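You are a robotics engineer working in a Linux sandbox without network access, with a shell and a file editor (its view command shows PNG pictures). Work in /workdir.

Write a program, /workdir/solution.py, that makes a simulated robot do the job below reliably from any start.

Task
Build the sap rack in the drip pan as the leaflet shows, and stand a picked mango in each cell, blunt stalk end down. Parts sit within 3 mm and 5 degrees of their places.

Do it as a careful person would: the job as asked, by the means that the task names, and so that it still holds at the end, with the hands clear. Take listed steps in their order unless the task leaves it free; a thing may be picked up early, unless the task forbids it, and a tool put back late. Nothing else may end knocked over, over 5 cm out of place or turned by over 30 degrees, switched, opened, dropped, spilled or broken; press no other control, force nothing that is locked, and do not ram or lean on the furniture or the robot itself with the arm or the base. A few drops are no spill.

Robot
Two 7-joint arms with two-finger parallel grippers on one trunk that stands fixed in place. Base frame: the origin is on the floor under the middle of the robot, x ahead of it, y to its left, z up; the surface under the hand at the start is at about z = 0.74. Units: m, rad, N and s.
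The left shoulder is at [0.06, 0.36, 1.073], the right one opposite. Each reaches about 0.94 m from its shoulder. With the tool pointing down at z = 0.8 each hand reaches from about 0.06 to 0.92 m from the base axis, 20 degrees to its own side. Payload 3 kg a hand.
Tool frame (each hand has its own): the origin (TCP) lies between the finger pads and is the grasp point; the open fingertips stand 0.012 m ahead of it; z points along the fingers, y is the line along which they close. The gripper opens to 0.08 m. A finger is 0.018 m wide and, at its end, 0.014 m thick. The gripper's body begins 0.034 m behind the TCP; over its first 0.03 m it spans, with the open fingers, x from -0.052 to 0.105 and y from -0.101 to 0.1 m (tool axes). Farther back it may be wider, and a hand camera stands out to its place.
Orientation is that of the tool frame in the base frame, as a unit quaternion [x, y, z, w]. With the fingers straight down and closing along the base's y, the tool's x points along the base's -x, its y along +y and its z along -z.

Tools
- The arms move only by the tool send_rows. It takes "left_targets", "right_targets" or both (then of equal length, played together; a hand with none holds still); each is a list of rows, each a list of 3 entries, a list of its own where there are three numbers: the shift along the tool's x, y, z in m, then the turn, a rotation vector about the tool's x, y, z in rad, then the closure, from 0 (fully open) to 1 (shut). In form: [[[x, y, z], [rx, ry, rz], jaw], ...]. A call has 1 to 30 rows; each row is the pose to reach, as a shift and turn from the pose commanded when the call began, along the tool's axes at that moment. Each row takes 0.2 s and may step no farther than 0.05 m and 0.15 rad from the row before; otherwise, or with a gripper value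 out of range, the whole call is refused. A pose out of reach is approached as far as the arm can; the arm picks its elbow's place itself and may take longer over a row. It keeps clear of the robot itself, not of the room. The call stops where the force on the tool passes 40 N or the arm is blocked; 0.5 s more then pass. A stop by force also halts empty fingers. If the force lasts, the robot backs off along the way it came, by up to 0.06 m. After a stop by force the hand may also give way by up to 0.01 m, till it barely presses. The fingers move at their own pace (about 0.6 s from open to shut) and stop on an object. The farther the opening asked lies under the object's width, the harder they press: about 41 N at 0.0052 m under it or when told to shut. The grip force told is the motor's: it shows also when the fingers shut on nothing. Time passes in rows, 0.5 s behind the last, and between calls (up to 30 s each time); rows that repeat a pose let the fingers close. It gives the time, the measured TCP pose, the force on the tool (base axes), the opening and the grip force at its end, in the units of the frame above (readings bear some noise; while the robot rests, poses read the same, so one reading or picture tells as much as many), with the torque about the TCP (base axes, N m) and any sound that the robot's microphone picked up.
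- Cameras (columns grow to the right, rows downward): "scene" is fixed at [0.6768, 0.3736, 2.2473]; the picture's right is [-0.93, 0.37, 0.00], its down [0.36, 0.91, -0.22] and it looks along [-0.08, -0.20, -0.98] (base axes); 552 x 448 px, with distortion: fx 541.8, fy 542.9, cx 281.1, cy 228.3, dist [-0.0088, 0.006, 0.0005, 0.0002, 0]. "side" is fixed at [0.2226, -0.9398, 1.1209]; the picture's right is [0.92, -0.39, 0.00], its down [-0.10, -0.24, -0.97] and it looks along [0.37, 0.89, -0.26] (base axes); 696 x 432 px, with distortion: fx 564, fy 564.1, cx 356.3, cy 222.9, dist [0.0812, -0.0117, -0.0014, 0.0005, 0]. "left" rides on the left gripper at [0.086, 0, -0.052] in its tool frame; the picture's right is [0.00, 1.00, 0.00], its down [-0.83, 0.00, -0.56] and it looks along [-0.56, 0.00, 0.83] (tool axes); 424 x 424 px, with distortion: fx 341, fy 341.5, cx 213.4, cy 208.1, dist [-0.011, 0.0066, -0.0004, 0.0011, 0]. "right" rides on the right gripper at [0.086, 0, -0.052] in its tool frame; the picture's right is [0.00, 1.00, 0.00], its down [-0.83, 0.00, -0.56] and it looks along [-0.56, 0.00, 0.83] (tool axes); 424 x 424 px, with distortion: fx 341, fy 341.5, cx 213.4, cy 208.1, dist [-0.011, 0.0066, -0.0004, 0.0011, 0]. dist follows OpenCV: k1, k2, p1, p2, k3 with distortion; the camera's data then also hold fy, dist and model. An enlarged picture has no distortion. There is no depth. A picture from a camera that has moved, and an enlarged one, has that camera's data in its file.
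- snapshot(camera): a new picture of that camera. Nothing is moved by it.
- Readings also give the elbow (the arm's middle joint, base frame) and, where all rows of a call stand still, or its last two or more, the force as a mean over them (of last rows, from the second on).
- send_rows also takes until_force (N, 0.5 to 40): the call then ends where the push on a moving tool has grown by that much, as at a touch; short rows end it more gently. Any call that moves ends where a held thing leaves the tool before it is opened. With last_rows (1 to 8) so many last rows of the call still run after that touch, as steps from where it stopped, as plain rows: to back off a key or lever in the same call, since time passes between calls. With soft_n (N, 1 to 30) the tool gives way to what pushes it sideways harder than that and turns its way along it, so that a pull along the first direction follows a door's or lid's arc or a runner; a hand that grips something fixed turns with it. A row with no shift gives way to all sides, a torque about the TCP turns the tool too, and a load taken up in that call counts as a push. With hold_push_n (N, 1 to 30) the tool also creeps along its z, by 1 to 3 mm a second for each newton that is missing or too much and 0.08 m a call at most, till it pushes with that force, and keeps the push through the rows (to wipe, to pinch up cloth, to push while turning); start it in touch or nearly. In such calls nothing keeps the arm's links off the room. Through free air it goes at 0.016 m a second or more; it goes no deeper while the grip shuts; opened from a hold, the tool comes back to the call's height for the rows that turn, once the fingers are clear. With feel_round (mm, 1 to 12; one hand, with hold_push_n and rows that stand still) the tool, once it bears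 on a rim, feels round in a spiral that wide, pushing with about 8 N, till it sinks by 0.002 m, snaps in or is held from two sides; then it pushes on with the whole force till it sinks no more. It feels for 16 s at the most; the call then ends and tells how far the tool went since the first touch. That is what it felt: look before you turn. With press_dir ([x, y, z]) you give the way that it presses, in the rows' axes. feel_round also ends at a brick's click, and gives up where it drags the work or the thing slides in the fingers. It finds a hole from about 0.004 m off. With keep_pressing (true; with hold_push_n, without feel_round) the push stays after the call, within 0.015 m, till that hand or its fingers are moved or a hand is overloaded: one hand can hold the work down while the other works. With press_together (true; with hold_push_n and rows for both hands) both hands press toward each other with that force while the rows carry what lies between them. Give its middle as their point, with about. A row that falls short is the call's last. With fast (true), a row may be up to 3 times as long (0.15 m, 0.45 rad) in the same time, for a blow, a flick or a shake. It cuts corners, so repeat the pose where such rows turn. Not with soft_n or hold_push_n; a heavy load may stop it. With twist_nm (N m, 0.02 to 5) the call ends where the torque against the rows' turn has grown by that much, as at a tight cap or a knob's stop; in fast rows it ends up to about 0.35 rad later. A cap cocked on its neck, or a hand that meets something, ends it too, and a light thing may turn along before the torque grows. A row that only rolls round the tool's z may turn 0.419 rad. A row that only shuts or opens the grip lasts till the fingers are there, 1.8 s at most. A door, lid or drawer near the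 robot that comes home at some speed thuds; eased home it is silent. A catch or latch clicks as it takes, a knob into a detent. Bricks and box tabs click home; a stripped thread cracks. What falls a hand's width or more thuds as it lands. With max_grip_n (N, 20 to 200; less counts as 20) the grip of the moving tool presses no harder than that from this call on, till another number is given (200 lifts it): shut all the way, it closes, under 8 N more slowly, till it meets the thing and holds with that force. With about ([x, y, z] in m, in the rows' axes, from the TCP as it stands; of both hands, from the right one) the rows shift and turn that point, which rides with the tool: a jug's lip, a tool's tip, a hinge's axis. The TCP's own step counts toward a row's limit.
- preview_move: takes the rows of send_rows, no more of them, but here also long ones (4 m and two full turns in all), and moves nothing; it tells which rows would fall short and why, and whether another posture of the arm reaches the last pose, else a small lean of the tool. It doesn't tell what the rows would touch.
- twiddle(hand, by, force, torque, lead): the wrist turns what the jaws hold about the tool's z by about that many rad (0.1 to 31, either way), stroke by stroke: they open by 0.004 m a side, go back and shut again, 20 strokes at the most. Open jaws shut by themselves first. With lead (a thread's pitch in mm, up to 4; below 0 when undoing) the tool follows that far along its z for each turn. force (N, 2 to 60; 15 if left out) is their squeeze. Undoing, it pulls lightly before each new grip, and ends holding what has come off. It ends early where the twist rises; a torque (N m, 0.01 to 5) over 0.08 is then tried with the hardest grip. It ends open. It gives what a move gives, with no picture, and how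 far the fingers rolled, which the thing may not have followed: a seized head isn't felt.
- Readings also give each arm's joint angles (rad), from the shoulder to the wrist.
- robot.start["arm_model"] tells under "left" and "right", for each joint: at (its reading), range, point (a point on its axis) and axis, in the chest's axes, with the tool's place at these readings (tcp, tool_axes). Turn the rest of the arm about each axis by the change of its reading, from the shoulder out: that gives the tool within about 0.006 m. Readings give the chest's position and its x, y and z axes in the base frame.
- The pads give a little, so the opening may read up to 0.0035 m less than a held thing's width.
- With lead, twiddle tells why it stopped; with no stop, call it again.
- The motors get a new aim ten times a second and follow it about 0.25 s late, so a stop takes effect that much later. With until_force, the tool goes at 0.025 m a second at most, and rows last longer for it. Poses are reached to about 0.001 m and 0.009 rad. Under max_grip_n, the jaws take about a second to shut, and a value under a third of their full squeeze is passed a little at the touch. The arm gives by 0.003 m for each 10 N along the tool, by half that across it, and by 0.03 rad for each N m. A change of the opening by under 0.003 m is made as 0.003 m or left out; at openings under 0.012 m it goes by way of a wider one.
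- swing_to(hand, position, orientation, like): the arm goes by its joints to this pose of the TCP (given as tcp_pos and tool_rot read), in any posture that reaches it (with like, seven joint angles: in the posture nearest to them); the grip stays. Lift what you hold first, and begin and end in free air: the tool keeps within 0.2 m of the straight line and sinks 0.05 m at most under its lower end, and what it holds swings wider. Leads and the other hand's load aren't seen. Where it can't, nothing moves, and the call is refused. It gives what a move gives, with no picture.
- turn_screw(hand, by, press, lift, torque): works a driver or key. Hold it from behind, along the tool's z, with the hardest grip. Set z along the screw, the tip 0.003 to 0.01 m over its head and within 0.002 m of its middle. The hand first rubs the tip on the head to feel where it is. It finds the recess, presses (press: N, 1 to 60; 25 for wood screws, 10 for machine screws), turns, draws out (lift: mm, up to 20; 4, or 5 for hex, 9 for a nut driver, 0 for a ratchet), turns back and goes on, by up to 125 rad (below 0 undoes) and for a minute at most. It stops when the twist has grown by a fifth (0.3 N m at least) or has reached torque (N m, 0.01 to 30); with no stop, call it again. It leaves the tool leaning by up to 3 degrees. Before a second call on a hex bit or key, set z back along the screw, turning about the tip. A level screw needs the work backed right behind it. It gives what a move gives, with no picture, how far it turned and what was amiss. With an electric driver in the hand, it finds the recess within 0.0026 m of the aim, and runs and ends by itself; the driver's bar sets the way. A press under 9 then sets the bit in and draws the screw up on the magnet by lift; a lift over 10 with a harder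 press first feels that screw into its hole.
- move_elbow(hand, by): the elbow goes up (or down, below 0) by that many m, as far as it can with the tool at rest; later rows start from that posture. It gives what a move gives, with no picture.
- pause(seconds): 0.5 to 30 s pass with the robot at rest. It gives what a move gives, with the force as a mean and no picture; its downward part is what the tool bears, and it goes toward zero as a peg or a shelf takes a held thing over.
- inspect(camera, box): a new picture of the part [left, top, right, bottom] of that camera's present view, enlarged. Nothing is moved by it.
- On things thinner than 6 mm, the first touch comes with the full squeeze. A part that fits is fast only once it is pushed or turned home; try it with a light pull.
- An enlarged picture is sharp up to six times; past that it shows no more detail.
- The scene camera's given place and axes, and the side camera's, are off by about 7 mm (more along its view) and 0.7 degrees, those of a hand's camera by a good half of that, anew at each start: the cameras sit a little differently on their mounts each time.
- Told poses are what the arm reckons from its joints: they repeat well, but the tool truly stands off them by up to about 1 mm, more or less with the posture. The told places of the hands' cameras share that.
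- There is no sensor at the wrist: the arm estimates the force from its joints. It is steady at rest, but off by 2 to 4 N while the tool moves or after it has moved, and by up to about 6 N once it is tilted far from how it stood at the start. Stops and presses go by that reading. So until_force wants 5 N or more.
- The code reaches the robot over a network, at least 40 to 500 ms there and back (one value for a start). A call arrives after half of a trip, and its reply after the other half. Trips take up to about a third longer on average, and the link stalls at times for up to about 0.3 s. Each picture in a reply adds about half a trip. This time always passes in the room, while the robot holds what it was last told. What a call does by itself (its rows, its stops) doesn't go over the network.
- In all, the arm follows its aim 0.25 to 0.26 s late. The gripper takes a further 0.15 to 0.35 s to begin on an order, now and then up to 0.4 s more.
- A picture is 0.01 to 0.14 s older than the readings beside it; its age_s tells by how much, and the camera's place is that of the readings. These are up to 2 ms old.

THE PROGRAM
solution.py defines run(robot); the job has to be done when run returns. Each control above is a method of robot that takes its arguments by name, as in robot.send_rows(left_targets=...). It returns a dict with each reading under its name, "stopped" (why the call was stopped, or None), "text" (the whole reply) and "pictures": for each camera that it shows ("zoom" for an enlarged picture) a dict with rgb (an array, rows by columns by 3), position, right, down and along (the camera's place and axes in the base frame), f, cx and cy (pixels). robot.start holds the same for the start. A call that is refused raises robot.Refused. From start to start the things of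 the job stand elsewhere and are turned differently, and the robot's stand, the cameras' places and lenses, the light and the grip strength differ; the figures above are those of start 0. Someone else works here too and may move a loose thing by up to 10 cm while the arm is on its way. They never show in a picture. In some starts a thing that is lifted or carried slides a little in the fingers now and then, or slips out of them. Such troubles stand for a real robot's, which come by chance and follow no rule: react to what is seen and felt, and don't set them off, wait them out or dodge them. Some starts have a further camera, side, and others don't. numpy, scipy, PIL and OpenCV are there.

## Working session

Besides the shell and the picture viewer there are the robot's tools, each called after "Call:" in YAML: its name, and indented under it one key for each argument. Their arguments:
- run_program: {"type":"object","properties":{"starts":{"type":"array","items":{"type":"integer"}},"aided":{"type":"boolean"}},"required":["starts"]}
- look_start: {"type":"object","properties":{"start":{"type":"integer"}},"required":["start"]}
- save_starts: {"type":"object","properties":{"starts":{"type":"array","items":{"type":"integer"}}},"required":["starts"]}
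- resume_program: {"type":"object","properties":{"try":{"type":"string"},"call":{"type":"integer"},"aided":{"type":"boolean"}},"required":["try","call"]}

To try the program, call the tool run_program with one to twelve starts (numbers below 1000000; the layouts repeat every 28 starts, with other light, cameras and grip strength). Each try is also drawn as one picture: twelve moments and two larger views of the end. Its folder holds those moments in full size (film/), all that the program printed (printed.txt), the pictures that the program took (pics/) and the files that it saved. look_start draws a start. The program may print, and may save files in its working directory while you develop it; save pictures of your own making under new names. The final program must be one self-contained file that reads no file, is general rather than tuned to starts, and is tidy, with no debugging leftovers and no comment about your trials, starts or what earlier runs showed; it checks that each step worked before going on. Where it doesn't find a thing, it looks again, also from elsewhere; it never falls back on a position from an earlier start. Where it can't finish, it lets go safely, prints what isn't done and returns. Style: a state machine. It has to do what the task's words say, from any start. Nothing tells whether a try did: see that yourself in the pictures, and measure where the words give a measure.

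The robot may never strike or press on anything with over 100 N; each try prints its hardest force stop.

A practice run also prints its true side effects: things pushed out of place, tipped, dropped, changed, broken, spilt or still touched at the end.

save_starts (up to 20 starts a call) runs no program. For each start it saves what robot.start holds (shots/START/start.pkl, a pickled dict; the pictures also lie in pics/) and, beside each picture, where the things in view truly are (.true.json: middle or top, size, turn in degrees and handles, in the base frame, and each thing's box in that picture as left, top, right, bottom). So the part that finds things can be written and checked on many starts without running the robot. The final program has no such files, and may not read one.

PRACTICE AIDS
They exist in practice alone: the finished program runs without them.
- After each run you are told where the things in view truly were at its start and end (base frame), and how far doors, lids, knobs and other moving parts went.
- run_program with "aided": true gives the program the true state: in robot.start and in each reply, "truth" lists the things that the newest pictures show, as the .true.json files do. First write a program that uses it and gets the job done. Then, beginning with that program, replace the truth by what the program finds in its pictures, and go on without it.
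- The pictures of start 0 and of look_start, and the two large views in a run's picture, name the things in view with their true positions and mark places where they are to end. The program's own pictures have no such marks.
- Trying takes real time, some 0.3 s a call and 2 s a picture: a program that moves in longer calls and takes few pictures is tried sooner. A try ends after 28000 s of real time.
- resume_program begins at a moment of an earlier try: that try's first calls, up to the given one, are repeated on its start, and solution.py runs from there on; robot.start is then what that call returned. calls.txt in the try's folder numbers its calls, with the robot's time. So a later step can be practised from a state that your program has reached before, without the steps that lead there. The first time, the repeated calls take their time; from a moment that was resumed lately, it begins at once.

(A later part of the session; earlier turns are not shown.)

```bash
cd /workdir; cat src/e_room.py
```

```text
# ---------------------------------------------------------------- planning

HOVER = 0.13
MEETING_PLACE = shift(0.48, 0, TABLE + 0.32)
AWKWARD = 7.0       # costs of plans
NO_WAY = 50.0


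@dataclass
class Grip:
    """The tool's pose in a thing's frame, the width between the fingers (0: shut), and their play round it."""
    frame: np.ndarray
    width: float
    play: float
    cost: float = 0.0
    askew: np.ndarray = None    # the pose in which the fingers come down, if closing them turns the thing

    def on(self, body, height=0.0):
        """The tool's pose on the thing, or drawn up so far from it without scraping a flat part's sides."""
        if self.askew is not None:
            return shift(z=height) @ body.pose @ self.askew
        tool = body.pose @ self.frame
        return shift(*height * unit(UP - tool[2, 1] * tool[:3, 1])) @ tool


@dataclass
class Goal:
    """Where a thing is to go: a pose on a base (None: the table), and which seat of the rack that is."""
    base: Body
    frame: np.ndarray
    seat: int = None
    cost: float = 0.0

    @property
    def pose(self):
        return self.frame if self.base is None else self.base.pose @ self.frame

    @property
    def resting(self):
        """The thing's pose once it has been let go."""
        return self.pose if self.base else lying_mango(*self.frame[:2, 3], heading(self.frame), self.frame[2, 2] < 0)


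@dataclass
class Plan:
    """An arm takes a thing by a grip and brings it to a goal, if it has one."""
    arm: Arm
    body: Body
    grip: Grip
    goal: Goal
    over_thing: np.ndarray      # the postures above the two ends
    over_goal: np.ndarray
    cost: float


def across_mango(x, lean, flip, under, yaw, roll):
    """The tool's pose with the fingers on both sides of a mango, and the mango's width between them."""
    frame = (shift(x * MM) @ turn(z=5 * DEG) @ turn(x=under) @ turn(z=yaw * DEG) @ turn(x=roll * DEG)
             @ shift(z=0.3 * abs(roll) * MM) @ turn(y=-lean * DEG) @ POINT_DOWN @ turn(z=flip))
    skin = apply(inverse(frame), MANGO.pieces[0][0].points)
    between = skin[(abs(skin[:, ::2] - (0, MM)) < (9 * MM, 8 * MM)).all(axis=1), 1]
    return frame @ shift(y=(between.min() + between.max()) / 2), np.ptp(between)


def mango_grip(x, lean, flip, under, yaw=0, roll=0):
    """Fingers that come down askew turn a mango half way into line. Taken near its tip, it swings or slides."""
    frame, width = across_mango(x, lean, flip, under, yaw / 2, roll)
    askew, breadth = across_mango(x, lean, flip, under, yaw, roll)
    return Grip(frame, width, breadth - width + 12 * MM, (x / 15) ** 4 / 2 + (yaw / 14) ** 2 + abs(roll) / 6, askew)


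@cache
def grips(kind, slanted=False):
    """The ways to hold a sort of thing. Slanted grips only serve to move it aside."""
    halves = (0, np.pi)
    if kind is ROD:     # the higher grips are for one that lies on the table
        return [Grip(shift(x * MM) @ turn(y=lean * DEG) @ shift(z=height) @ POINT_DOWN @ turn(z=flip),
                     kind.thickness, 10 * MM, abs(lean) / 8 + abs(x) / 15 + (height - kind.grip_height) / MM)
                for x, lean, height, flip in product(span(80 * slanted, 40), span(24, 12),
                                                     (kind.grip_height, 6.6 * MM), halves)]
    if kind is not MANGO:
        stances = [(0, 0), (0, 12), (0, 24)]
        if slanted:
            stances += [(x, lean) for x in (20, 44) for lean in (12, 24, 36, 48, 60)]
        return [Grip(shift(side * x * MM, 0, kind.grip_height) @ turn(y=side * lean * DEG) @ POINT_DOWN
                     @ turn(z=flip), kind.thickness, 10 * MM, min(lean / 8, 2 + lean / 24))
                for (x, lean), side, flip in product(stances, (-1, 1), halves) if lean or side > 0]
    if slanted:
        ways = [mango_grip(*way) for way in product(
            (0, -16, -26), (-20, 0, 20, 38, 48), halves, halves, span(33, 11), (0, -10, 10, -18, 18))]
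        return [way for way in ways if way.width + way.play < Arm.WIDE + 2 * MM]
    stances = ((48, np.pi), (38, np.pi), (26, np.pi), (10, np.pi), (20, 0), (5, 0))
    return [replace(mango_grip(x, lean, flip, under), cost=cost)
            for (x, cost), (lean, flip), under in product(((-15, 0), (-19, 1.5)), stances, halves)]


@cache
def edge_grips(kind):
    """The ways to take a part that lies flat, off its middle and with the fingertips short of its lower face.

    An end plate is too wide for the hand, so one finger's corner goes into a deep slot.
    """
    if kind is PLATE:
        stances = [(17 + 3.7 * np.cos(2 * lean * DEG) * np.sign(lean), lean, 3.7 * abs(np.sin(2 * lean * DEG)))
                   for lean in (45, -45, 32, -32)]
    elif kind is RAIL:
        stances = [(x, lean, 4.2) for x in (52, 88, 35, 110) for lean in (20, 0)]
    else:
        stances = [(49, 20, 4.2), (40, 0, 4.2), (29, 20, 4.2), (20, 0, 4.2)]
    width = (35 if kind is PLATE else 36) * MM
    return [Grip(turn(z=face) @ shift(side * x * MM, (2.5 - depth) * MM, width / 2) @ turn(x=-90 * DEG)
                 @ turn(y=side * lean * DEG) @ shift(-np.sign(side * lean) * 9 * MM, 0, 12.2 * MM) @ POINT_DOWN
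                 @ turn(z=flip), width, 10 * MM, rank / 2)
            for (rank, (x, lean, depth)), side, face, flip in product(enumerate(stances), (-1, 1), *[(0, np.pi)] * 2)]


def presses(body):
    """The ways to set the shut fingertips on a part that lies about flat."""
    return [Grip(inverse(body.pose) @ shift(*body.middle + x * MM * body.pose[:3, 0] + 16 * MM * UP) @ turn(z=yaw * DEG)
                 @ turn(y=lean * DEG) @ POINT_DOWN, 0, 0, (abs(x) + abs(lean)) / 15)
            for x, yaw, lean in product((0, -42, 42), range(0, 360, 30), (0, -20, 20))]


class Room:
    """The things on the table, and the ways of the arms among them."""

    def __init__(self, arms, bodies=()):
        self.arms, self.bodies = arms, list(bodies)

    def all(self, kind):
        return [body for body in self.bodies if body.kind is kind]

    @property
    def pan(self):
        return self.all(PAN)[0]

    def add(self, body):
        self.bodies.append(body)
        if body.base:
            body.base.riders.append(body)

    def forget(self, body):
        body.rebase(None)
        self.bodies.remove(body)

    def missing(self, kind):
        return len(self.all(kind)) < len(kind.seats)

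    def is_new(self, body):
        """Whether it is not just a known thing seen once more."""
        return all(np.linalg.norm(body.middle - other.middle) > 0.015 for other in self.all(body.kind))

    def loose(self, kind):
        return [body for body in self.all(kind) if body.seat is None]

    def free_seats(self, kind):
        taken = [body.seat for body in self.all(kind)]
        return [seat for seat in range(len(kind.seats)) if seat not in taken]

    def steps_left(self):
        return [kind for kind in LEAFLET_ORDER if self.free_seats(kind)]

    def locked(self, kind):
        """Whether parts of a later step are in, so that those of this kind can no longer be moved."""
        return any(body.seat is not None for later in LEAFLET_ORDER[LEAFLET_ORDER.index(kind) + 1:-1]
                   for body in self.all(later))

    def seat_goals(self, kind, seats):
        """The ways round that a thing can sit. A mango set across the one diagonal of its cell slumps."""
        return [Goal(self.pan, spun(kind.seats[seat], angle * DEG), seat, 5 * ramp(abs(angle % 180 - 135), 48, 10))
                for seat in seats for angle in range(0, 360, 15 if kind is MANGO else 180)]

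    def store_of(self, kind):
        return next(body for body in self.bodies if kind in dict(STORES.get(body.kind, ())))

    def empty_slots(self, kind):
        """The frames in its store that could take a part of this kind."""
        store = self.store_of(kind)
        slabs = self.slabs(without=store)
        return [frame for meant, frame in STORES[store.kind] if (meant is ROD) == (kind is ROD)
                and distances(apply(store.pose @ frame, kind.balls[:, :3]), 0, slabs) > 6 * MM]

    def slabs(self, without=None, on=None):
        """The bulk of what is on the table, or of an arm's load."""
        bodies = on.riders if on else [body for body in self.bodies if body.base not in self.arms]
        return [piece for body in bodies if body is not without for piece in body.slabs]

    def rate(self, arm, tools, openings, slabs):
        """The cost of coming straight down to each tool pose (inf: no way), and the posture above it."""
        tools, shut = np.array(tools), hand_balls(0, arm.side)
        balls = shut + np.multiply.outer(openings, hand_balls(1, arm.side) - shut)
        centres = np.einsum("nij,nkj->nki", tools[:, :3, :3], balls[..., :3]) + tools[:, None, :3, 3]
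        wrists = tools[:, :3, 3] - 0.21 * tools[:, :3, 2]
        usable = np.linalg.norm(wrists - arm.shoulder, axis=1) < 0.83
        room = np.full(len(tools), 0.02)
        for rise in (0, 0.012, 0.025, 0.04, 0.06):
            room[usable] = np.minimum(room[usable], distances(centres[usable] + rise * UP, shut[:, 3], slabs))
            usable &= room > 0.5 * MM
        costs, postures = np.full(len(tools), np.inf), np.zeros((len(tools), 7))
        if usable.any():
            low, low_cost = arm.chain.solve(tools[usable])
            high, high_cost = arm.chain.follow(shift(z=HOVER) @ tools[usable], low)
            apart = np.min([distances(*arm.links(low), slabs),
                            distances(*arm.balls(low, arm.WIDE), arm.other.parked, floor=0),
                            distances(*arm.balls(high, arm.WIDE), arm.other.parked)], axis=0)
            costs[usable] = (np.maximum(low_cost, high_cost) + arm.reluctance(high)
                             + 6 * ramp(room[usable], 6 * MM, 0) ** 2
                             + np.where(apart > 0.01, 4 * ramp(apart, 0.05, 0.01), np.inf))
            postures[usable] = high
        return costs, postures

    def plan(self, body, goals, ways=None):
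        """The easiest way to bring the thing to one of the goals, or None."""
        if not goals:
            return None
        slabs, best = self.slabs(without=body), None
        held = isinstance(body.base, Arm)
        if held:
            ways = [Grip(inverse(body.frame), body.base.opening, 10 * MM)]
        ways = ways or grips(body.kind, slanted=goals[0].seat is None)
        for arm in [body.base] if held else self.arms:
            costs, over_thing = np.zeros(1), [None]
            if not held:
                costs, over_thing = self.rate(arm, [way.on(body) for way in ways],
                                              [way.width + way.play for way in ways], slabs)
            costs += [way.cost for way in ways]
            pairs = [(i, goal) for i in np.argsort(costs)[:16] if np.isfinite(costs[i]) for goal in goals]
            if not pairs:
                continue
            totals, over_goal = self.rate(arm, [goal.pose @ ways[i].frame for i, goal in pairs],
                                          [ways[i].width + 7 * MM for i, _ in pairs], slabs)
            totals += [costs[i] + goal.cost for i, goal in pairs]
            k = totals.argmin()
            if totals[k] < (best.cost if best else np.inf):
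                i, goal = pairs[k]
                best = Plan(arm, body, ways[i], goal, over_thing[i], over_goal[k], totals[k])
        return best

    def foreseen(self, kind, filled=()):
        """The room once the steps before this kind's are done and these of its seats are filled."""
        later = Room(self.arms, [b for b in self.bodies if b.kind not in LEAFLET_ORDER or b.seat is not None])
        for earlier in LEAFLET_ORDER[:LEAFLET_ORDER.index(kind)]:
            later.bodies += [Body(earlier, earlier.seats[seat], self.pan) for seat in self.free_seats(earlier)]
        later.bodies += [Body(kind, kind.seats[seat], self.pan) for seat in filled]
        return later

    def cost_to_seat(self, body, seats, filled=()):
        plan = self.foreseen(body.kind, filled).plan(body, self.seat_goals(body.kind, seats))
        return plan.cost if plan else NO_WAY

    def next_move(self, kind):
        """Plan to fill the next seat from one end of the rack, with a thing that the later seats can spare."""
        loose, free = self.loose(kind), self.free_seats(kind)
        first = ([body for body in loose if body.base in self.arms]
                 or [body for body in loose if body.base is self.pan] or loose)
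        options = []
        for seats in [free, free[::-1]][:len(free)]:
            plans = [self.plan(body, self.seat_goals(kind, seats[:1])) if body in first else None for body in loose]
            costs = [[plan.cost if plan else NO_WAY * (1 if body in first else 10)
                      for body, plan in zip(loose, plans)]]
            costs += [[min(self.cost_to_seat(body, [seats[i]], seats[:i]), 2 * AWKWARD) for body in loose]
                      for i in range(1, len(loose))]
            rows, columns = linear_sum_assignment(costs)
            options.append((np.array(costs)[rows, columns].sum(), loose[columns[0]], plans[columns[0]], seats[:1]))
        _, body, plan, seats = min(options, key=lambda option: option[0])
        if plan is None:
            return next(filter(None, (self.detour(other, seats) for other in [body] + first)), None)
        return plan.cost > AWKWARD and self.detour(body, seats, plan.cost) or plan

    def free_spots(self, body):
        """Places on the table with room for a thing; the best come first."""
        back = self.all(LEAFLET)[0].pose[0, 3]
        spots = grid(back - np.arange(0.16, 0.5, 0.08), self.pan.pose[1, 3] + span(0.48, 0.08), [TABLE + 0.05])
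        room = distances(spots[:, None], 0, self.slabs(without=body), floor=0)
        merit = np.minimum(room, 0.14) - 0.1 * np.linalg.norm(spots - body.pose[:3, 3], axis=1)
        return spots[[i for i in np.argsort(-merit) if room[i] > 0.09][:15], :2]

    def spare_places(self, body):
        """The empty slots of its store or, for a mango, free spots on the table."""
        if body.kind is not MANGO:
            return [Goal(self.store_of(body.kind), spun(frame, angle)) for frame in self.empty_slots(body.kind)
                    for angle in (0, np.pi)]
        attitude = turn(x=np.pi * (body.pose[2, 2] < 0))
        if body.base in self.arms:      # the hand stays upright, however the mango has turned in it
            tool = inverse(body.frame)
            lean = np.clip(np.arcsin(tool[0, 2]), -20 * DEG, 20 * DEG)
            attitude = shift(tool[0, 3]) @ turn(y=-lean) @ POINT_DOWN @ turn(z=np.pi * (tool[0, 0] > 0)) @ body.frame
        return [Goal(None, lying_mango(x, y, np.arctan2(y - arm.shoulder[1], x), False) @ attitude)
                for x, y in self.free_spots(body) for arm in self.arms]

    def detour(self, body, seats, least=NO_WAY):
        """Plan to put a thing down at a place from where it gets to one of the seats at less than this cost."""
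        best = None
        for goal in self.spare_places(body):
            plan = self.plan(body, [goal])
            onward = plan and self.cost_to_seat(Body(body.kind, goal.resting), seats)
            if plan and plan.cost + onward < least:
                best, least = plan, plan.cost + onward
                if onward < AWKWARD / 2:
                    break
        return best

    def rescue(self, body):
        """Plan to bring a fallen part to its seat or its store; failing that, to get it off the table at all."""
        due = self.free_seats(body.kind) if body.kind is self.steps_left()[0] else []
        plan = self.plan(body, self.seat_goals(body.kind, due)) or self.plan(body, self.spare_places(body))
        if plan or body.kind is ROD:
            return plan
        return self.pick_by_edges(body, self.slabs(without=body)) or self.drag_clear(body)

    def pick_by_edges(self, body, slabs):
        ways, plans = edge_grips(body.kind), []
        for arm in self.arms:
            costs, postures = self.rate(arm, [way.on(body, 2.5 * MM) for way in ways],
                                        [way.width + way.play for way in ways], slabs)
            plans += [Plan(arm, body, way, None, posture, None, cost + way.cost)
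                      for way, posture, cost in zip(ways, postures, costs) if np.isfinite(cost)]
        return min(plans, key=lambda plan: plan.cost, default=None)

    def drag_clear(self, body):
        """Plan to draw a part that lies about flat to a place where the fingers can get at its edges."""
        normal = body.pose[:3, 1] * np.sign(body.pose[2, 1])
        if normal[2] < np.cos(40 * DEG):
            return None
        foot = (*body.middle[:2], body.corners[:, 2].min() + body.kind.thickness / 2)
        flat = shift(*foot) @ turn(*np.cross(normal, UP)) @ shift(*-body.middle) @ body.pose
        slabs, centres, goals = self.slabs(without=body), apply(body.pose, body.kind.balls[:, :3]), []
        for length, bearing in product((0.03, 0.06, 0.09), np.arange(0, 360, 30) * DEG):
            way = length * np.array([np.cos(bearing), np.sin(bearing), 0])
            room = distances(centres + np.linspace(0 * way, way, 20)[:, None], 0, slabs, floor=0)
            onward = (room.min() > min(room[0], 4 * MM) - 2 * MM
                      and self.pick_by_edges(Body(body.kind, shift(*way) @ flat), slabs))
            if onward:
                goals.append(Goal(None, shift(*way) @ body.pose, cost=onward.cost + 20 * length))
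        return self.plan(body, goals, presses(body))

    def second_grip(self, body):
        """The best grip for the free hand on a held part, clear of the hand that holds it."""
        giver, ways = body.base, grips(body.kind, slanted=True)
        held, free = hand_balls(giver.opening + 0.01, giver.side), hand_balls(0.025, -giver.side)
        rooms = np.array([min(clearance((apply(body.frame @ way.frame @ shift(z=-back), free[:, :3]), free[:, 3]),
                                        (held[:, :3], held[:, 3])) for back in (0, 0.02, 0.05)) for way in ways])
        costs = [way.cost for way in ways] + 8 * ramp(rooms, 0.02, 0.005) + np.where(rooms > 0.005, 0, np.inf)
        if not np.isfinite(costs.min()):
            raise Setback(f"the other hand has no room to take the {body.kind.name}")
        return ways[costs.argmin()]

    def meet(self, body, grip):
        """Bring a held part into free air, and the other hand up to it, ready to take it by this grip."""
        giver, taker = body.base, body.base.other
        places = np.array([MEETING_PLACE @ turn(z=yaw) @ turn(y=pitch) @ turn(x=roll) for yaw, pitch, roll
                           in grid(range(0, 360, 30), (-30, 0, 30), (-75, -45, -15, 15, 45, 75)) * DEG])
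        costs, postures = 0, []
        for arm, tools in ((giver, places @ inverse(body.frame)), (taker, places @ grip.frame)):
            near, near_cost = arm.chain.solve(tools)
            far, far_cost = arm.chain.follow(tools @ shift(z=-HOVER), near)
            crossed = ramp(arm.side * (tools @ shift(z=-2 * HOVER))[:, 1, 3], 0.12, 0)
            costs = costs + np.maximum(near_cost, far_cost) + arm.reluctance(far) + 2 * AWKWARD * crossed
            postures.append(np.stack([near, far], axis=1))
        for i in [i for i in np.argsort(costs) if np.isfinite(costs[i])]:
            giving, taking = postures[0][i, :1], postures[1][i]
            balls = giver.balls(giving, giver.opening, giver.load()), taker.balls(taking, taker.opening)
            if min(*clearance(balls[0], taker.links(taking)), *clearance(balls[1], giver.links(giving)),
                   *distances(*balls[0], self.slabs()), *distances(*balls[1], self.slabs())) > 0.05:
                self.travel(giver, giving[0])
                self.travel(taker, taking[1])
                return
        raise Setback(f"the hands can't meet to pass the {body.kind.name}")

    def route(self, arm, posture):
        """The postures by which the arm gets to this one, over whatever stands in the way."""
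        slabs, load, chain = self.slabs() + self.slabs(on=arm.other), arm.load(), arm.chain
        other = arm.other.balls(arm.other.joints[None], arm.other.opening)

        def room(start, end):
            centres, radii = arm.balls(np.linspace(start, end, 40), arm.opening, load)
            return min(distances(centres, radii, slabs).min(), clearance((centres, radii), other).min() if load else 1)

        ends = np.array([arm.joints, posture])
        least = min(0.034, *(room(end, end) for end in ends)) - 4 * MM
        for wanted, (rise, back) in product((0.06, least) if load else (least,),
                                            ((0, 0), (0.06, 0), (0.12, 0.04), (0.2, 0.1), (0.3, 0.2))):
            up, over = ends if not rise else np.clip(
                chain.follow(shift(-back, 0, rise) @ chain.forward(ends)[0], ends)[0],
                chain.low + 0.15, chain.high - 0.15)
            legs = [(a, b, needed) for a, b, needed in ((ends[0], up, least), (up, over, wanted), (over, posture, least))
                    if abs(b - a).max() > 0.02]
            if all(room(a, b) > needed for a, b, needed in legs):
                return [stop for a, b, _ in legs for stop in np.linspace(a, b, int(abs(b - a).max() / 1.5) + 2)[1:]]
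        raise NoWay(f"the {arm.name} arm has no clear way")

    def travel(self, arm, posture):
        try:
            for stop in self.route(arm, posture):
                arm.swing(stop)
        except Setback:
            arm.grudges.append((posture, 2 * AWKWARD))
            raise

    def visit(self, arm, tools, costs=0.0, obstacles=()):
        """Take the arm to the easiest of the tool poses. Gives whether any could be reached."""
        postures, strain = arm.chain.solve(np.array(tools))
        balls = arm.balls(postures, arm.opening, arm.load())
        room = np.minimum(distances(*balls, self.slabs() + self.slabs(on=arm.other)),
                          distances(*balls, arm.other.bulk(arm.other.joints) + list(obstacles)))
        costs = (costs + strain + 0.2 * abs(postures - arm.joints).max(axis=1)
                 + np.where(room > 0.03, 2 * ramp(room, 0.08, 0.03), np.inf))
        for _ in range(3):
            best = (costs + arm.reluctance(postures)).argmin()
            if not np.isfinite(costs[best]):
                break
            try:
                self.travel(arm, postures[best])
                return True
            except NoWay:
                costs[best] = np.inf
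        return False

    def watch(self, holder, point):
        """Bring the other camera to where it sees the holder's load from the side, down to this point."""
        arm, tools, costs = holder.other, [], []
        lowered = holder.chain.follow((shift(z=-HOVER) @ holder.pose)[None], holder.joints[None])[0][0]
        centres, radii = holder.links(np.array([holder.joints, lowered]))
        for bearing, dip, roll in product(range(0, 360, 15), (15, 30, 45), range(0, 360, 90)):
            camera = turn(z=bearing * DEG) @ turn(x=-(90 + dip) * DEG) @ turn(z=roll * DEG)
            squareness = abs(camera[:3, 2] @ holder.pose[:3, 1])
            tool = arm.aim(camera @ inverse(arm.mount), point + HOVER / 3 * UP, 0.38)
            sight = np.linspace(point + HOVER / 2 * UP, (tool @ arm.mount)[:3, 3], 8)
            if squareness > 0.45 and (np.linalg.norm(sight[:, None, None] - centres, axis=-1) > radii + 0.04).all():
                tools.append(tool)
                costs.append(8 * (1 - squareness))
        arm.set_opening(arm.WIDE)
        return bool(tools) and self.visit(arm, tools, np.array(costs), holder.bulk(lowered))

    def overlook(self, arm, body, side=0):
        """Bring the camera over a long thing, or to one side of it, so that it lies across the picture."""
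        tools, costs = [], []
        for roll, lean in product((-120, -90, -60, 60, 90, 120), (30, 20, 10) if side else (0,)):
            sway = -side * lean * DEG - np.sign(roll) * 28 * DEG * abs(side)
            rotation = turn(z=heading(body.pose)) @ turn(x=sway) @ turn(z=roll * DEG) @ POINT_DOWN
            tools.append(arm.aim(rotation, body.pose[:3, 3] + 0.06 * UP, 0.34 if side else 0.3))
            costs.append(abs(side) * (abs(roll) == 90) - lean / 10)
        return self.visit(arm, tools, np.array(costs))

    def park(self, arm):
        if gap(arm.pose, arm.chain.forward(arm.rest[None])[0][0])[0] > 0.01:
            self.travel(arm, arm.rest)
```

```bash
cd /workdir; sed -n 1,330p src/f_job.py
```

```text
# ---------------------------------------------------------------- the job

CERTAIN, SURE, UNSURE, FAINT = 0.55, 0.45, 0.3, 0.15    # shares of a thing's outline that a fit has confirmed
TOUCH = 8                                               # N
IN_STORE = leeway(2, 0.5, 0.3, 1.5, 0.3, 0.5)
IN_RACK = leeway(2, 2, 3, 2, 2, 2)
IN_PLACE = leeway(0.7, 0.7, 0.7, 0.5, 0.5, 0.5)
IN_SLOTS = leeway(0.01, 0.3, 3, 0.01, 2, 0.1)
LYING = leeway(10, 10, 0.5, 0.2, 0.5, 8)
ANYHOW = leeway(5, 5, 5, 10, 10, 10)
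UNMOVED = leeway(1.5, 1.5, 0.4, 0.1, 0.1, 0.4)
IN_HAND = {MANGO: leeway(3, 1, 3, 3, 5, 3), ROD: leeway(2, 0.15, 1, 0.01, 2, 0.2)}
BY_ITS_EDGES = leeway(2, 2, 2, 3, 2, 5)
FLAT_IN_HAND = leeway(2, 0.15, 2, 0.3, 2, 0.2)


def seat_of(body):
    """The number of the seat that a thing in the pan's frame sits well in, or None."""
    for seat, frame in enumerate(body.kind.seats):
        middle = body.kind.corners.mean(axis=0)
        off = apply(body.frame, middle) - apply(frame, middle)
        along, across = (body.frame[:3, :2] * frame[:3, :2]).sum(axis=0)
        if body.kind is MANGO:
            sits = abs(off[:2]).max() < 18 * MM and abs(off[2]) < 12 * MM and along > np.cos(28 * DEG)
        elif body.kind is ROD:
            sits = np.linalg.norm(off) < 4.5 * MM and abs(along) > np.cos(1.4 * DEG)
        else:
            sits = np.linalg.norm(off) < 3 * MM and min(abs(along), abs(across)) > np.cos(4.5 * DEG)
        if sits:
            return seat
    return None


class State(Enum):
    SURVEY = auto()
    CALIBRATE = auto()
    TAKE_STOCK = auto()
    CHOOSE = auto()
    APPROACH = auto()
    GRASP = auto()
    DRAG = auto()
    HAND_OVER = auto()
    CARRY = auto()
    INSERT = auto()
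    LAY_DOWN = auto()
    RELEASE = auto()
    CHECK = auto()
    INSPECT = auto()
    RECOVER = auto()
    FINISH = auto()
    DONE = auto()


class Job:
    """The state machine. Each state is the method of its name and gives the next state."""
    MOST_SETBACKS, MOST_PLANS = 12, 50

    def __init__(self, robot):
        self.arms = Link(robot).arms
        self.room = Room(self.arms)
        self.plan = self.backdrop = None
        self.views = []
        self.doubtful = []      # loose things that the rack may wall in
        self.amiss = []         # parts that sit badly under others
        self.calibrated = self.watching = False
        self.setbacks = self.plans = self.failed_inserts = 0

    def run(self):
        state = State.SURVEY
        while state is not State.DONE:
            try:
                state = getattr(self, state.name.lower())()
            except Setback as setback:
                print(f"{state.name.lower()}: {setback}")
                self.setbacks += 1
                state = State.RECOVER if self.setbacks <= self.MOST_SETBACKS else State.FINISH

    @property
    def pan(self):
        return self.room.pan

    @property
    def free_arms(self):
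        return [arm for arm in self.arms if not arm.riders]

    def take_turn(self, arm):
        """Get the other arm out of this one's way."""
        self.room.park(arm.other)

    # ------------------------------------------------------------ finding things

    def survey(self):
        """Look the table over from above, from other places after each setback, and find what stands on it."""
        self.views = []
        wander = 0.04 * np.sin(self.setbacks * np.array([2.0, 1.3, 0]))
        spots = [(0.45, 0.36), (0.72, 0.36), (0.72, 0.1), (0.45, 0.1)]
        if len(self.free_arms) == 1:
            spots += [(0.45, -0.16), (0.72, -0.16)]
        for arm in self.free_arms[::-1]:
            self.take_turn(arm)
            arm.set_opening(arm.WIDE if self.calibrated else arm.HALF_OPEN)
            tools = [arm.aim(turn(y=12 * DEG) @ POINT_DOWN, wander + (x, arm.side * y, TABLE), 0.56) for x, y in spots]
            views = [arm.look() for tool in tools if self.room.visit(arm, [tool])]
            if not views:
                raise Setback(f"the {arm.name} camera can't be brought over the table")
            if not self.calibrated:
                arm.cast = colour_cast([view.picture for view in views])
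                for view in views:
                    view.classify()
                find_mount(views)
            self.views += views
        if self.calibrated:
            return State.TAKE_STOCK
        self.room.bodies, table = [], TableMap(self.views)
        for kind in FIXTURES:
            self.find_fixture(kind, table)
        return State.CALIBRATE

    def best_views(self, body, count=2):
        def off_centre(view):
            return np.linalg.norm(view.project(body.corners)[0] - view.centre + (0, 40), axis=1).max()

        return sorted(self.views, key=off_centre)[:count]

    def lock_on(self, body, views):
        """Fit a thing that is roughly placed on the table. Its parallel edges can be mistaken for each other."""
        search(body, nearby(body, 15 * MM, 6 * DEG, 3 * MM), views, self.room.bodies)
        starts = [body.frame @ shift(x * MM) for x in ((0, -6, 6) if body.kind is PAN else (0,))]
        return best_fit(body, ON_TABLE, starts, views, self.room.bodies)

    def find_fixture(self, kind, table):
        body = Body(kind, np.eye(4))
        body.riders = [Body(part, frame, body) for part, frame in STORES.get(kind, ())]
        yaws = np.arange(*{PAN: (0, 180), LEAFLET: (-120, -60)}.get(kind, (0, 360)), 3) * DEG
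        results = []
        for x, y, yaw in table.find(*FOOTPRINTS[kind], 3, yaws, apart=0.02):
            body.frame = level(x, y, TABLE, yaw)
            results.append((self.lock_on(body, self.best_views(body)), body.frame))
        share, body.frame = max(results, key=lambda result: result[0], default=(0, body.frame))
        if share < UNSURE:
            raise Setback(f"the {kind.name} was not found")
        self.room.bodies += [body] + body.riders

    def calibrate(self):
        """Find how each camera sits on its hand, from all round the parts that wait near it."""
        stores = self.room.all(STAND) + self.room.all(REST)
        for arm in self.arms:
            self.take_turn(arm)
            store = max(stores, key=lambda body: arm.side * body.pose[1, 3])
            views = []
            for roll in (-70, 0, 70):
                tools = [arm.aim(turn(z=(roll + extra) * DEG) @ turn(y=12 * DEG) @ POINT_DOWN,
                                 store.pose[:3, 3] + 0.04 * UP, 0.3) for extra in (0, -0.4 * roll)]
                if any(self.room.visit(arm, [tool]) for tool in tools):
                    views.append(arm.look())
            if not views:
                raise Setback(f"the {arm.name} camera can't be brought over the {store.kind.name}")
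            for reaches in (COARSE, ROUGH, ROUGH, ROUGH):
                search(store, nearby(store, 8 * MM, 2 * DEG, 2 * MM), views, self.room.bodies)
                if fit({store: ON_TABLE}, views, self.room.bodies, reaches, calibrate=True)[store] > 0.7:
                    break
            views += [view for view in self.views if view.arm is arm]
            shares = fit({store: ON_TABLE, self.pan: ON_TABLE}, views, self.room.bodies, calibrate=True)
            if shares[store] < SURE:
                raise Setback(f"the {arm.name} camera could not be calibrated")
        self.calibrated = True
        return State.TAKE_STOCK

    def take_stock(self):
        """Find everything in the survey's views: where it was before or, failing that, where it can have got to."""
        room, table = self.room, TableMap(self.views)
        for kind in FIXTURES:
            self.follow_fixture(*room.all(kind))
        rack_views = self.close_views(self.pan)
        self.examine_rack(rack_views)
        for body in [body for kind in LEAFLET_ORDER for body in room.loose(kind)]:
            if body.base is None or (body.base not in self.arms + [self.pan]
                                     and self.find_in_slot(body, self.best_views(body)) < SURE):
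                room.forget(body)
        self.find_mangoes(table, (0,))
        self.find_in_rack(rack_views)
        for kind in filter(room.missing, PARTS):
            self.find_parts(kind, rack_views + self.close_views(room.store_of(kind)))
        self.find_mangoes(table, (0.09, 0.06, 0.03))
        self.doubtful = [body for kind in LEAFLET_ORDER for body in room.loose(kind)]
        return State.CHOOSE

    def follow_fixture(self, body):
        """Find a thing again that may have been pushed aside. An empty store can't be told from the table."""
        if not body.pieces():
            return
        before = body.frame
        results = [(self.lock_on(body, self.best_views(body)), body.frame)]
        if results[0][0] < SURE:
            body.frame = before
            search(body, nearby(body, 0.13, 45 * DEG, 8 * MM), self.best_views(body), self.room.bodies)
            results.append((self.lock_on(body, self.best_views(body)), body.frame))
        share, body.frame = max(results, key=lambda result: result[0])
        if share < UNSURE:
            body.frame = before
            if body.kind not in STORES:
                raise Setback(f"the {body.kind.name} was not found")

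    def find_in_slot(self, body, views):
        """Measure a part in its slot of a store, and give the share."""
        places = slid(body, body.pose, 45 * MM, 0, 0) if body.kind is ROD else rocked(body)
        return trace(body, IN_STORE, places, views, self.room.bodies)

    def find_parts(self, kind, close_views):
        """Find missing parts in the slots of their store or, with more proof, wherever they have fallen."""
        room, leaflet = self.room, self.room.all(LEAFLET)[0]
        while room.missing(kind):
            found = []
            for frame in room.empty_slots(kind):
                body = Body(kind, frame, room.store_of(kind))
                share = self.find_in_slot(body, self.best_views(body) + close_views)
                if share > SURE:
                    found.append((share + 0.1, body))
            views = self.views + close_views
            for frame in (RodHunt(views, room.bodies) if kind is ROD else Hunt(kind, views, room.bodies)).best():
                body = Body(kind, frame)
                share = fit({body: ANYHOW}, self.best_views(body) + close_views, room.bodies)[body]
                body.frame = shift(z=max(TABLE - body.corners[:, 2].min(), 0)) @ body.frame
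                if share > CERTAIN and distances(body.middle[None], 0, leaflet.slabs, floor=0) > 0.01:
                    found.append((share, body))
            if not found:
                return
            room.add(max(found, key=lambda result: result[0])[1])

    def find_in_rack(self, views):
        """Find what has fallen into a seat of the step at hand."""
        room = self.room
        for kind in room.steps_left()[:1]:
            for seat in room.free_seats(kind):
                body = Body(kind, kind.seats[seat], self.pan)
                if kind is MANGO and room.missing(kind):
                    best_fit(body, ANYHOW, [goal.frame for goal in room.seat_goals(kind, [seat])[::2]],
                             views, room.bodies)
                needed = SURE if kind is MANGO else CERTAIN
                if room.missing(kind) and self.review(body, views) > needed and room.is_new(body):
                    room.add(body)

    def find_mangoes(self, table, rises):
        """Find the mangoes that lie on the table or, having fallen on something, so far above it."""
        footprint, height = FOOTPRINTS[MANGO]
        for rise in rises:
            for x, y, yaw in table.find(footprint, height + rise, 12, np.arange(0, 180, 10) * DEG):
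                body = Body(MANGO, shift(z=rise) @ lying_mango(x, y, yaw, False))
                if (self.room.missing(MANGO) and distances(body.middle[None], 0, self.room.slabs(), floor=0) > 0.01
                        and self.identify(body, self.best_views(body), tilted=rise > 0) > SURE):
                    self.room.add(body)

    def identify(self, mango, views, tilted=False):
        """Find which way round a mango lies, near where it is thought to be. Gives the share."""
        scene, start, starts = self.room.bodies, mango.frame, []
        for end, flipped in product((0, np.pi), (False, True)):
            mango.frame = lying_mango(*start[:2, 3], heading(start) + end, flipped)
            frames, shifts, blur = nearby(mango, 24 * MM, 20 * DEG, 4 * MM)
            if tilted:
                frames = [pose(frame[:3, :3], start[:3, 3]) @ turn(y=pitch)
                          for frame in frames[::2] for pitch in span(75 * DEG, 15 * DEG)]
                shifts = grid(*[span(18 * MM, 6 * MM)] * 3)
            search(mango, (frames, shifts, blur), views, scene)
            starts.append(mango.frame)
        return best_fit(mango, ANYHOW if tilted else LYING, starts, views, scene)

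    def close_views(self, body):
        """Views of the pan or a store from over each of its two sides, by the hand that is free and nearest."""
        arm = max(self.free_arms, key=lambda arm: arm.side * body.pose[1, 3])
        self.take_turn(arm)
        arm.set_opening(arm.WIDE)
        return [arm.look() for side in (-1, 1) if self.room.overlook(arm, body, side)]

    def examine_rack(self, views):
        """Measure the pan and what is in it, but for the rods that were seen to go in: they hardly show."""
        room, self.amiss = self.room, []
        if not views or self.lock_on(self.pan, views) < SURE:
            raise Setback("the drip pan is not seen where it was")
        for body in [body for body in self.pan.riders if body.kind is not ROD or body.seat is None]:
            seat, frame = body.seat, body.frame
            gone = self.review(body, views) < (CERTAIN if seat is None else FAINT)
            if seat is not None and room.locked(body.kind):
                if gone or body.seat is None:
                    self.amiss.append(body)
                body.seat, body.frame = seat, frame
            elif gone:
                room.forget(body)

    def review(self, body, views):
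        """Measure a thing in the rack, and give the share. Only a clear sight changes what is thought of it."""
        before = body.frame
        if body.kind is MANGO:
            freedom, places = ANYHOW, leaning(body)
        elif body.kind is ROD:
            freedom, places = IN_SLOTS, slid(body, body.pose, 0, 35 * MM, 13 * DEG)
        else:
            freedom, places = IN_RACK, slid(body, body.pose, 15 * MM, 20 * MM, 9 * DEG)
        share = trace(body, freedom, places, views, self.room.bodies)
        if share <= SURE:
            body.frame = before
        elif body.seat is None or body.kind not in FLAT_PARTS or self.has_moved(body, before, views):
            body.seat = seat_of(body)
        if body.seat is not None and body.kind is not MANGO:
            body.frame = body.kind.seats[body.seat]
        return share

    def has_moved(self, body, before, views):
        """Whether a part's new frame fits clearly better than its old one. Seen edge on, it fits anywhere."""
        others = [other for other in self.room.bodies if other is not body]
        old, new = (fit({probe: IN_PLACE}, views, others, FINE)[probe]
                    for probe in (Body(body.kind, frame, body.base) for frame in (before, body.frame)))
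        return new > old + 0.08

    def confirm(self, body, freedom, views):
        """Fit a thing to new pictures; it has to be about where it was thought to be."""
        before = body.frame
        if fit({body: freedom}, views, self.room.bodies)[body] < (UNSURE + SURE) / 2:
            body.frame = before
            raise Setback(f"the {body.kind.name} is not where it was")
        for view in views:
            view.told = view.tool

    # ------------------------------------------------------------ planning

    def choose(self):
        """Plan the next step of the leaflet; but first deal with what is held, has fallen or would be walled in."""
        room, self.plan = self.room, None
        self.plans += 1
        kinds = room.steps_left()
        if not kinds:
```

```bash
cd /workdir; sed -n 331,620p src/f_job.py
```

```text
            return State.INSPECT
        if self.plans > self.MOST_PLANS:
            return State.FINISH
        for body in [body for arm in self.arms for body in arm.riders]:
            if body.kind is kinds[0] and self.failed_inserts < 2:
                self.plan = room.next_move(body.kind)
            self.plan = (self.plan or room.detour(body, room.free_seats(body.kind))
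                         or room.plan(body, room.spare_places(body)))
            if not self.plan and body.kind not in FLAT_PARTS:
                raise Setback(f"there is no way to put the {body.kind.name} down")
            return State.CARRY if self.plan else State.HAND_OVER
        fallen = sorted((body for kind in PARTS for body in room.all(kind) if body.base is None),
                        key=lambda body: -body.middle[2])
        self.plan = next(filter(None, map(room.rescue, fallen)), None)
        if self.plan:
            return State.APPROACH
        if not room.loose(kinds[0]):
            raise Setback(f"one {kinds[0].name} is missing")
        self.doubtful = [body for body in self.doubtful if body.kind in kinds[1:]
                         and room.cost_to_seat(body, room.free_seats(body.kind)) > 2 * AWKWARD]
        detours = (room.detour(body, room.free_seats(body.kind)) for body in self.doubtful)
        self.plan = next(filter(None, detours), None) or room.next_move(kinds[0])
        if not self.plan:
            raise Setback(f"there is no way to bring the next {kinds[0].name} to the rack")
        return State.APPROACH

    # ------------------------------------------------------------ taking a thing

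    def approach(self):
        """Come down over the thing, measuring it on the way. If it lies otherwise than planned, plan anew."""
        arm, body, grip = self.plan.arm, self.plan.body, self.plan.grip
        planned = body.pose
        self.take_turn(arm)
        arm.set_opening(grip.width + grip.play)
        self.room.travel(arm, self.plan.over_thing)
        for height in (HOVER, 0.05):
            arm.glide(grip.on(body, height))
            self.measure_target(body, [arm.look((body.base or body).corners)])
            distance, angle = gap(planned, body.pose)
            if distance > 10 * MM or angle > 10 * DEG or not arm.reaches(grip.on(body)):
                arm.glide(shift(z=HOVER - height) @ arm.pose)
                return State.CHOOSE
        return State.GRASP if grip.width else State.DRAG

    def measure_target(self, body, views):
        scene = self.room.bodies
        if body.base:
            self.confirm(body.base, ON_TABLE, views)
        if body.kind is ROD:
            if body.base is not self.pan:   # in the rack, it shows no more from above than the slots tell
                fit({body: IN_STORE}, views, scene, FINE)
        elif body.base and body.base is not self.pan:
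            if self.find_in_slot(body, views) < CERTAIN:
                raise Setback(f"the {body.kind.name} is not in its slot")
        elif body.kind in FLAT_PARTS:
            self.confirm(body, IN_RACK if body.base else ANYHOW, views)
        elif body.base or body.pose[2, 3] > TABLE + 0.03:
            self.confirm(body, ANYHOW, views)
        else:
            if body.kind is MANGO and fit({body: LYING}, views, scene)[body] < 0.7:
                self.identify(body, views)
            self.confirm(body, LYING, views)

    def grasp(self):
        """Close the fingers on the thing and lift it straight out."""
        arm, body, grip = self.plan.arm, self.plan.body, self.plan.grip
        tool, lifted, near, high = (grip.on(body, height) for height in (0, 0.025, 0.04, HOVER))
        arm.settle(near)
        arm.glide(tool, 5 * MM, until_force=TOUCH)
        arm.settle(tool)
        arm.take(body, grip)
        self.failed_inserts = 0
        arm.glide(lifted, 5 * MM, until_force=2 * TOUCH)
        arm.glide(high)
        return State.CARRY if self.plan.goal else State.HAND_OVER

    def drag(self):
        """Press the shut fingertips on a fallen part, draw it out into the open and look where it has got to."""
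        arm, body, grip = self.plan.arm, self.plan.body, self.plan.grip
        arm.glide(grip.on(body, 0.02))
        if not arm.line(grip.on(body, -0.01), 2.5 * MM, until_force=TOUCH):
            raise Setback(f"the fingertips did not meet the {body.kind.name}")
        arm.line(self.plan.goal.pose @ inverse(body.pose) @ arm.pose, 4 * MM, hold_push_n=TOUCH)
        arm.glide(shift(z=HOVER) @ arm.pose)
        return State.SURVEY

    def hand_over(self):
        """Pass a part that can't be put anywhere as it is held to the other hand, which takes it by its faces."""
        (body,) = [body for arm in self.arms for body in arm.riders]
        giver, taker, grip = body.base, body.base.other, self.room.second_grip(body)
        self.take_turn(giver)
        taker.set_opening(grip.width + 2 * grip.play)
        self.room.meet(body, grip)
        for back in (HOVER, 0.05):
            taker.glide(grip.on(body) @ shift(z=-back), 0.01)
            places = slid(body, giver.pose, 10 * MM, 5 * MM, 30 * DEG)
            if not giver.holds or trace(body, BY_ITS_EDGES, places, [taker.look()], self.room.bodies) < UNSURE:
                raise Setback(f"the {body.kind.name} is not seen in the {giver.name} hand")
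        taker.settle(grip.on(body) @ shift(z=-0.03))
        taker.glide(grip.on(body), 5 * MM, until_force=TOUCH)
        taker.take(body, grip)
        self.failed_inserts = 0
        self.withdraw(giver)
        return State.CHOOSE

    # ------------------------------------------------------------ placing it

    def tool_at_goal(self, height=0.0):
        return shift(z=height) @ self.plan.goal.pose @ inverse(self.plan.body.frame)

    def look_at_load(self):
        """Pictures of the thing in the hand and of its goal, from that hand and from the watching one."""
        arm, body, goal = self.plan.arm, self.plan.body, self.plan.goal
        views = [arm.look()]
        if self.watching:
            views.append(arm.other.look(np.r_[body.corners, apply(goal.pose, body.kind.corners)], 0.04))
        return views

    def telling(self, views):
        """A rod mirrors what is round it: its outline shows only in how it changes the watcher's picture."""
        if self.plan.body.kind is not ROD:
            return views
        return [view.changes(self.backdrop) for view in views if view.arm is not self.plan.arm]

    def keep_hold(self):
        arm, body = self.plan.arm, self.plan.body
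        if not arm.holds:
            raise Setback(f"the {body.kind.name} has slipped out of the fingers")
        if body.kind is MANGO:
            arm.tighten()

    def measure_load(self):
        """Find how the thing lies in the fingers, and where its goal is."""
        arm, body, goal = self.plan.arm, self.plan.body, self.plan.goal
        self.keep_hold()
        views = self.look_at_load()
        if goal.base.pieces() and (self.watching or body.kind is not MANGO):
            self.confirm(goal.base, UNMOVED, views)
        views = self.telling(views)
        load = Body(GRIPPED_MANGO if body.kind is MANGO else body.kind, body.frame, arm)
        scene = [other for other in self.room.bodies if other is not body]
        places = slid(load, arm.pose, 20 * MM, 15 * MM, (81 if body.kind is MANGO else 45) * DEG)
        if views and trace(load, IN_HAND.get(body.kind, FLAT_IN_HAND), places, views, scene) > UNSURE:
            body.frame = load.frame

    def carry(self):
        """Bring the thing over its goal. If it has shifted in the fingers, plan anew."""
        arm, body, goal = self.plan.arm, self.plan.body, self.plan.goal
        self.keep_hold()
        self.take_turn(arm)
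        self.room.travel(arm, self.plan.over_goal)
        arm.glide(self.tool_at_goal(HOVER))
        if goal.base is None:
            return State.LAY_DOWN
        self.watching = self.room.watch(arm, apply(goal.pose, body.kind.corners).mean(axis=0))
        if body.kind is ROD:
            self.backdrop = self.look_at_load()[-1]
            return State.INSERT
        self.measure_load()
        distance, angle = gap(inverse(body.frame), self.plan.grip.frame)
        return State.CHOOSE if distance > 5 * MM or angle > 5 * DEG else State.INSERT

    def insert(self):
        """Lower the thing into its place; where it lands on an edge, try again a little aside."""
        arm, body, goal = self.plan.arm, self.plan.body, self.plan.goal
        entry = body.kind.entry
        self.failed_inserts += 1
        for aside in (0, 1, -1, 2, -2):
            arm.glide(self.tool_at_goal(entry + 8 * MM))
            self.measure_load()
            place = goal.pose @ shift(aside * MM * (body.kind is not MANGO))
            arm.settle(shift(z=entry + 4 * MM) @ place @ inverse(body.frame))
            way = [place @ step for step in body.kind.way_in if goal.base is self.pan]
            if all(map(self.lower, way + [shift(z=-0.7 * MM) @ place])):
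                return State.RELEASE
            arm.glide(shift(z=0.01) @ arm.pose, 5 * MM)
        raise Setback(f"the {body.kind.name} does not go into its place")

    def lower(self, place):
        """Lead the load to this pose till it meets something. Gives whether it got down far enough."""
        arm, body = self.plan.arm, self.plan.body
        arm.line(place @ inverse(body.frame), 2.5 * MM, until_force=TOUCH)
        return body.pose[2, 3] - place[2, 3] < (7 if body.kind is MANGO else 2.7) * MM

    def lay_down(self):
        """Lower a mango onto the table. If it hangs tilted, the table turns it back between the fingers."""
        arm, tool = self.plan.arm, self.tool_at_goal()
        self.keep_hold()
        arm.line(shift(z=-2 * MM) @ tool, 5 * MM, until_force=TOUCH)
        if gap(arm.pose, tool)[0] > 16 * MM:
            raise Setback("the mango does not come to lie on the table")
        return State.RELEASE

    def release(self):
        """Open the fingers and draw them straight up."""
        arm, body, goal = self.plan.arm, self.plan.body, self.plan.goal
        body.rebase(goal.base)
        body.seat = goal.seat
        self.doubtful = [other for other in self.doubtful if other is not body]
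        if goal.seat is None or body.kind is not MANGO:
            body.pose = goal.resting
        arm.set_opening(arm.opening + 0.01)
        arm.glide(shift(z=0.04) @ arm.pose, 5 * MM, until_force=TOUCH)
        arm.glide(shift(z=HOVER - 0.04) @ arm.pose)
        return State.CHECK if goal.base is self.pan else State.CHOOSE

    def check(self):
        """See that the thing sits in its seat. If it sits badly, it counts as loose and is taken again."""
        arm, body = self.plan.arm, self.plan.body
        views = self.look_at_load()
        self.take_turn(arm)
        if self.room.overlook(arm, self.pan):
            views.insert(0, arm.look())
        self.confirm(self.pan, UNMOVED, views)
        views = self.telling(views)
        if views and self.review(body, views) < UNSURE:
            body.seat = None
            raise Setback(f"the {body.kind.name} is not seen in its place")
        return State.CHOOSE

    # ------------------------------------------------------------ trouble and the end

    def inspect(self):
        """See that all still sits as it should."""
        self.examine_rack(self.close_views(self.pan))
        if any(self.room.missing(kind) for kind in LEAFLET_ORDER):
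            raise Setback("something has left the rack")
        return State.CHOOSE if self.room.steps_left() else State.FINISH

    def recover(self):
        """Back away from the trouble, so as to look at everything anew."""
        if self.plan:
            self.plan.arm.grudges += [(posture, 2) for posture in (self.plan.over_thing, self.plan.over_goal)
                                      if posture is not None]
            self.plan = None
        for arm in self.arms:
            self.withdraw(arm)
        return State.SURVEY

    def withdraw(self, arm):
        """Forget a load that is gone, let go of anything else, and get clear of the other hand and the things."""
        if arm.riders and not arm.holds:
            self.room.forget(*arm.riders)
        if not arm.riders and arm.squeeze > 1.5:
            arm.set_opening(arm.opening + 0.01)
        if not arm.riders and gap(arm.pose, arm.other.pose)[0] < 1.2 * HOVER:
            arm.line(arm.pose @ shift(z=-HOVER), 0.01, until_force=2 * TOUCH)
        rise = TABLE + 0.24 - arm.pose[2, 3]
        if rise > 0.01:
            arm.line(shift(z=min(rise, HOVER)) @ arm.pose, 0.01, until_force=2 * TOUCH)

    def set_down(self, arm, body):
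        """Let go of a load once it rests on something: in a spare place, or anywhere on the table."""
        room = self.room
        self.take_turn(arm)
        plan = room.plan(body, room.spare_places(body))
        spare = [shift(z=HOVER) @ plan.goal.pose @ inverse(body.frame)] if plan else []
        anywhere = [pose(arm.pose[:3, :3], (x, y, TABLE + 2 * HOVER)) for x, y in room.free_spots(body)]
        any(room.visit(arm, tools) for tools in (spare, anywhere) if tools)
        drop = body.corners[:, 2].min() - TABLE + 0.02
        if not arm.line(shift(z=-drop) @ arm.pose, 5 * MM, until_force=TOUCH):
            raise Setback(f"there is nothing to set the {body.kind.name} down on")
        body.rebase(None)
        self.withdraw(arm)

    def finish(self):
        """Leave the hands empty and clear, and tell what is not done."""
        for arm in self.arms:
            with suppress(Setback):
                self.withdraw(arm)
                for body in list(arm.riders):
                    self.set_down(arm, body)
        for arm in self.arms:
            with suppress(Setback):
                self.room.park(arm)
        undone = [kind.name for kind in LEAFLET_ORDER for _ in self.room.free_seats(kind)]
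        undone += [body.kind.name for body in self.amiss]
        print(f"Not seen in place: {', '.join(undone)}." if undone else "The rack is built and the mangoes stand in it.")
        return State.DONE


def run(robot):
    Job(robot).run()
```

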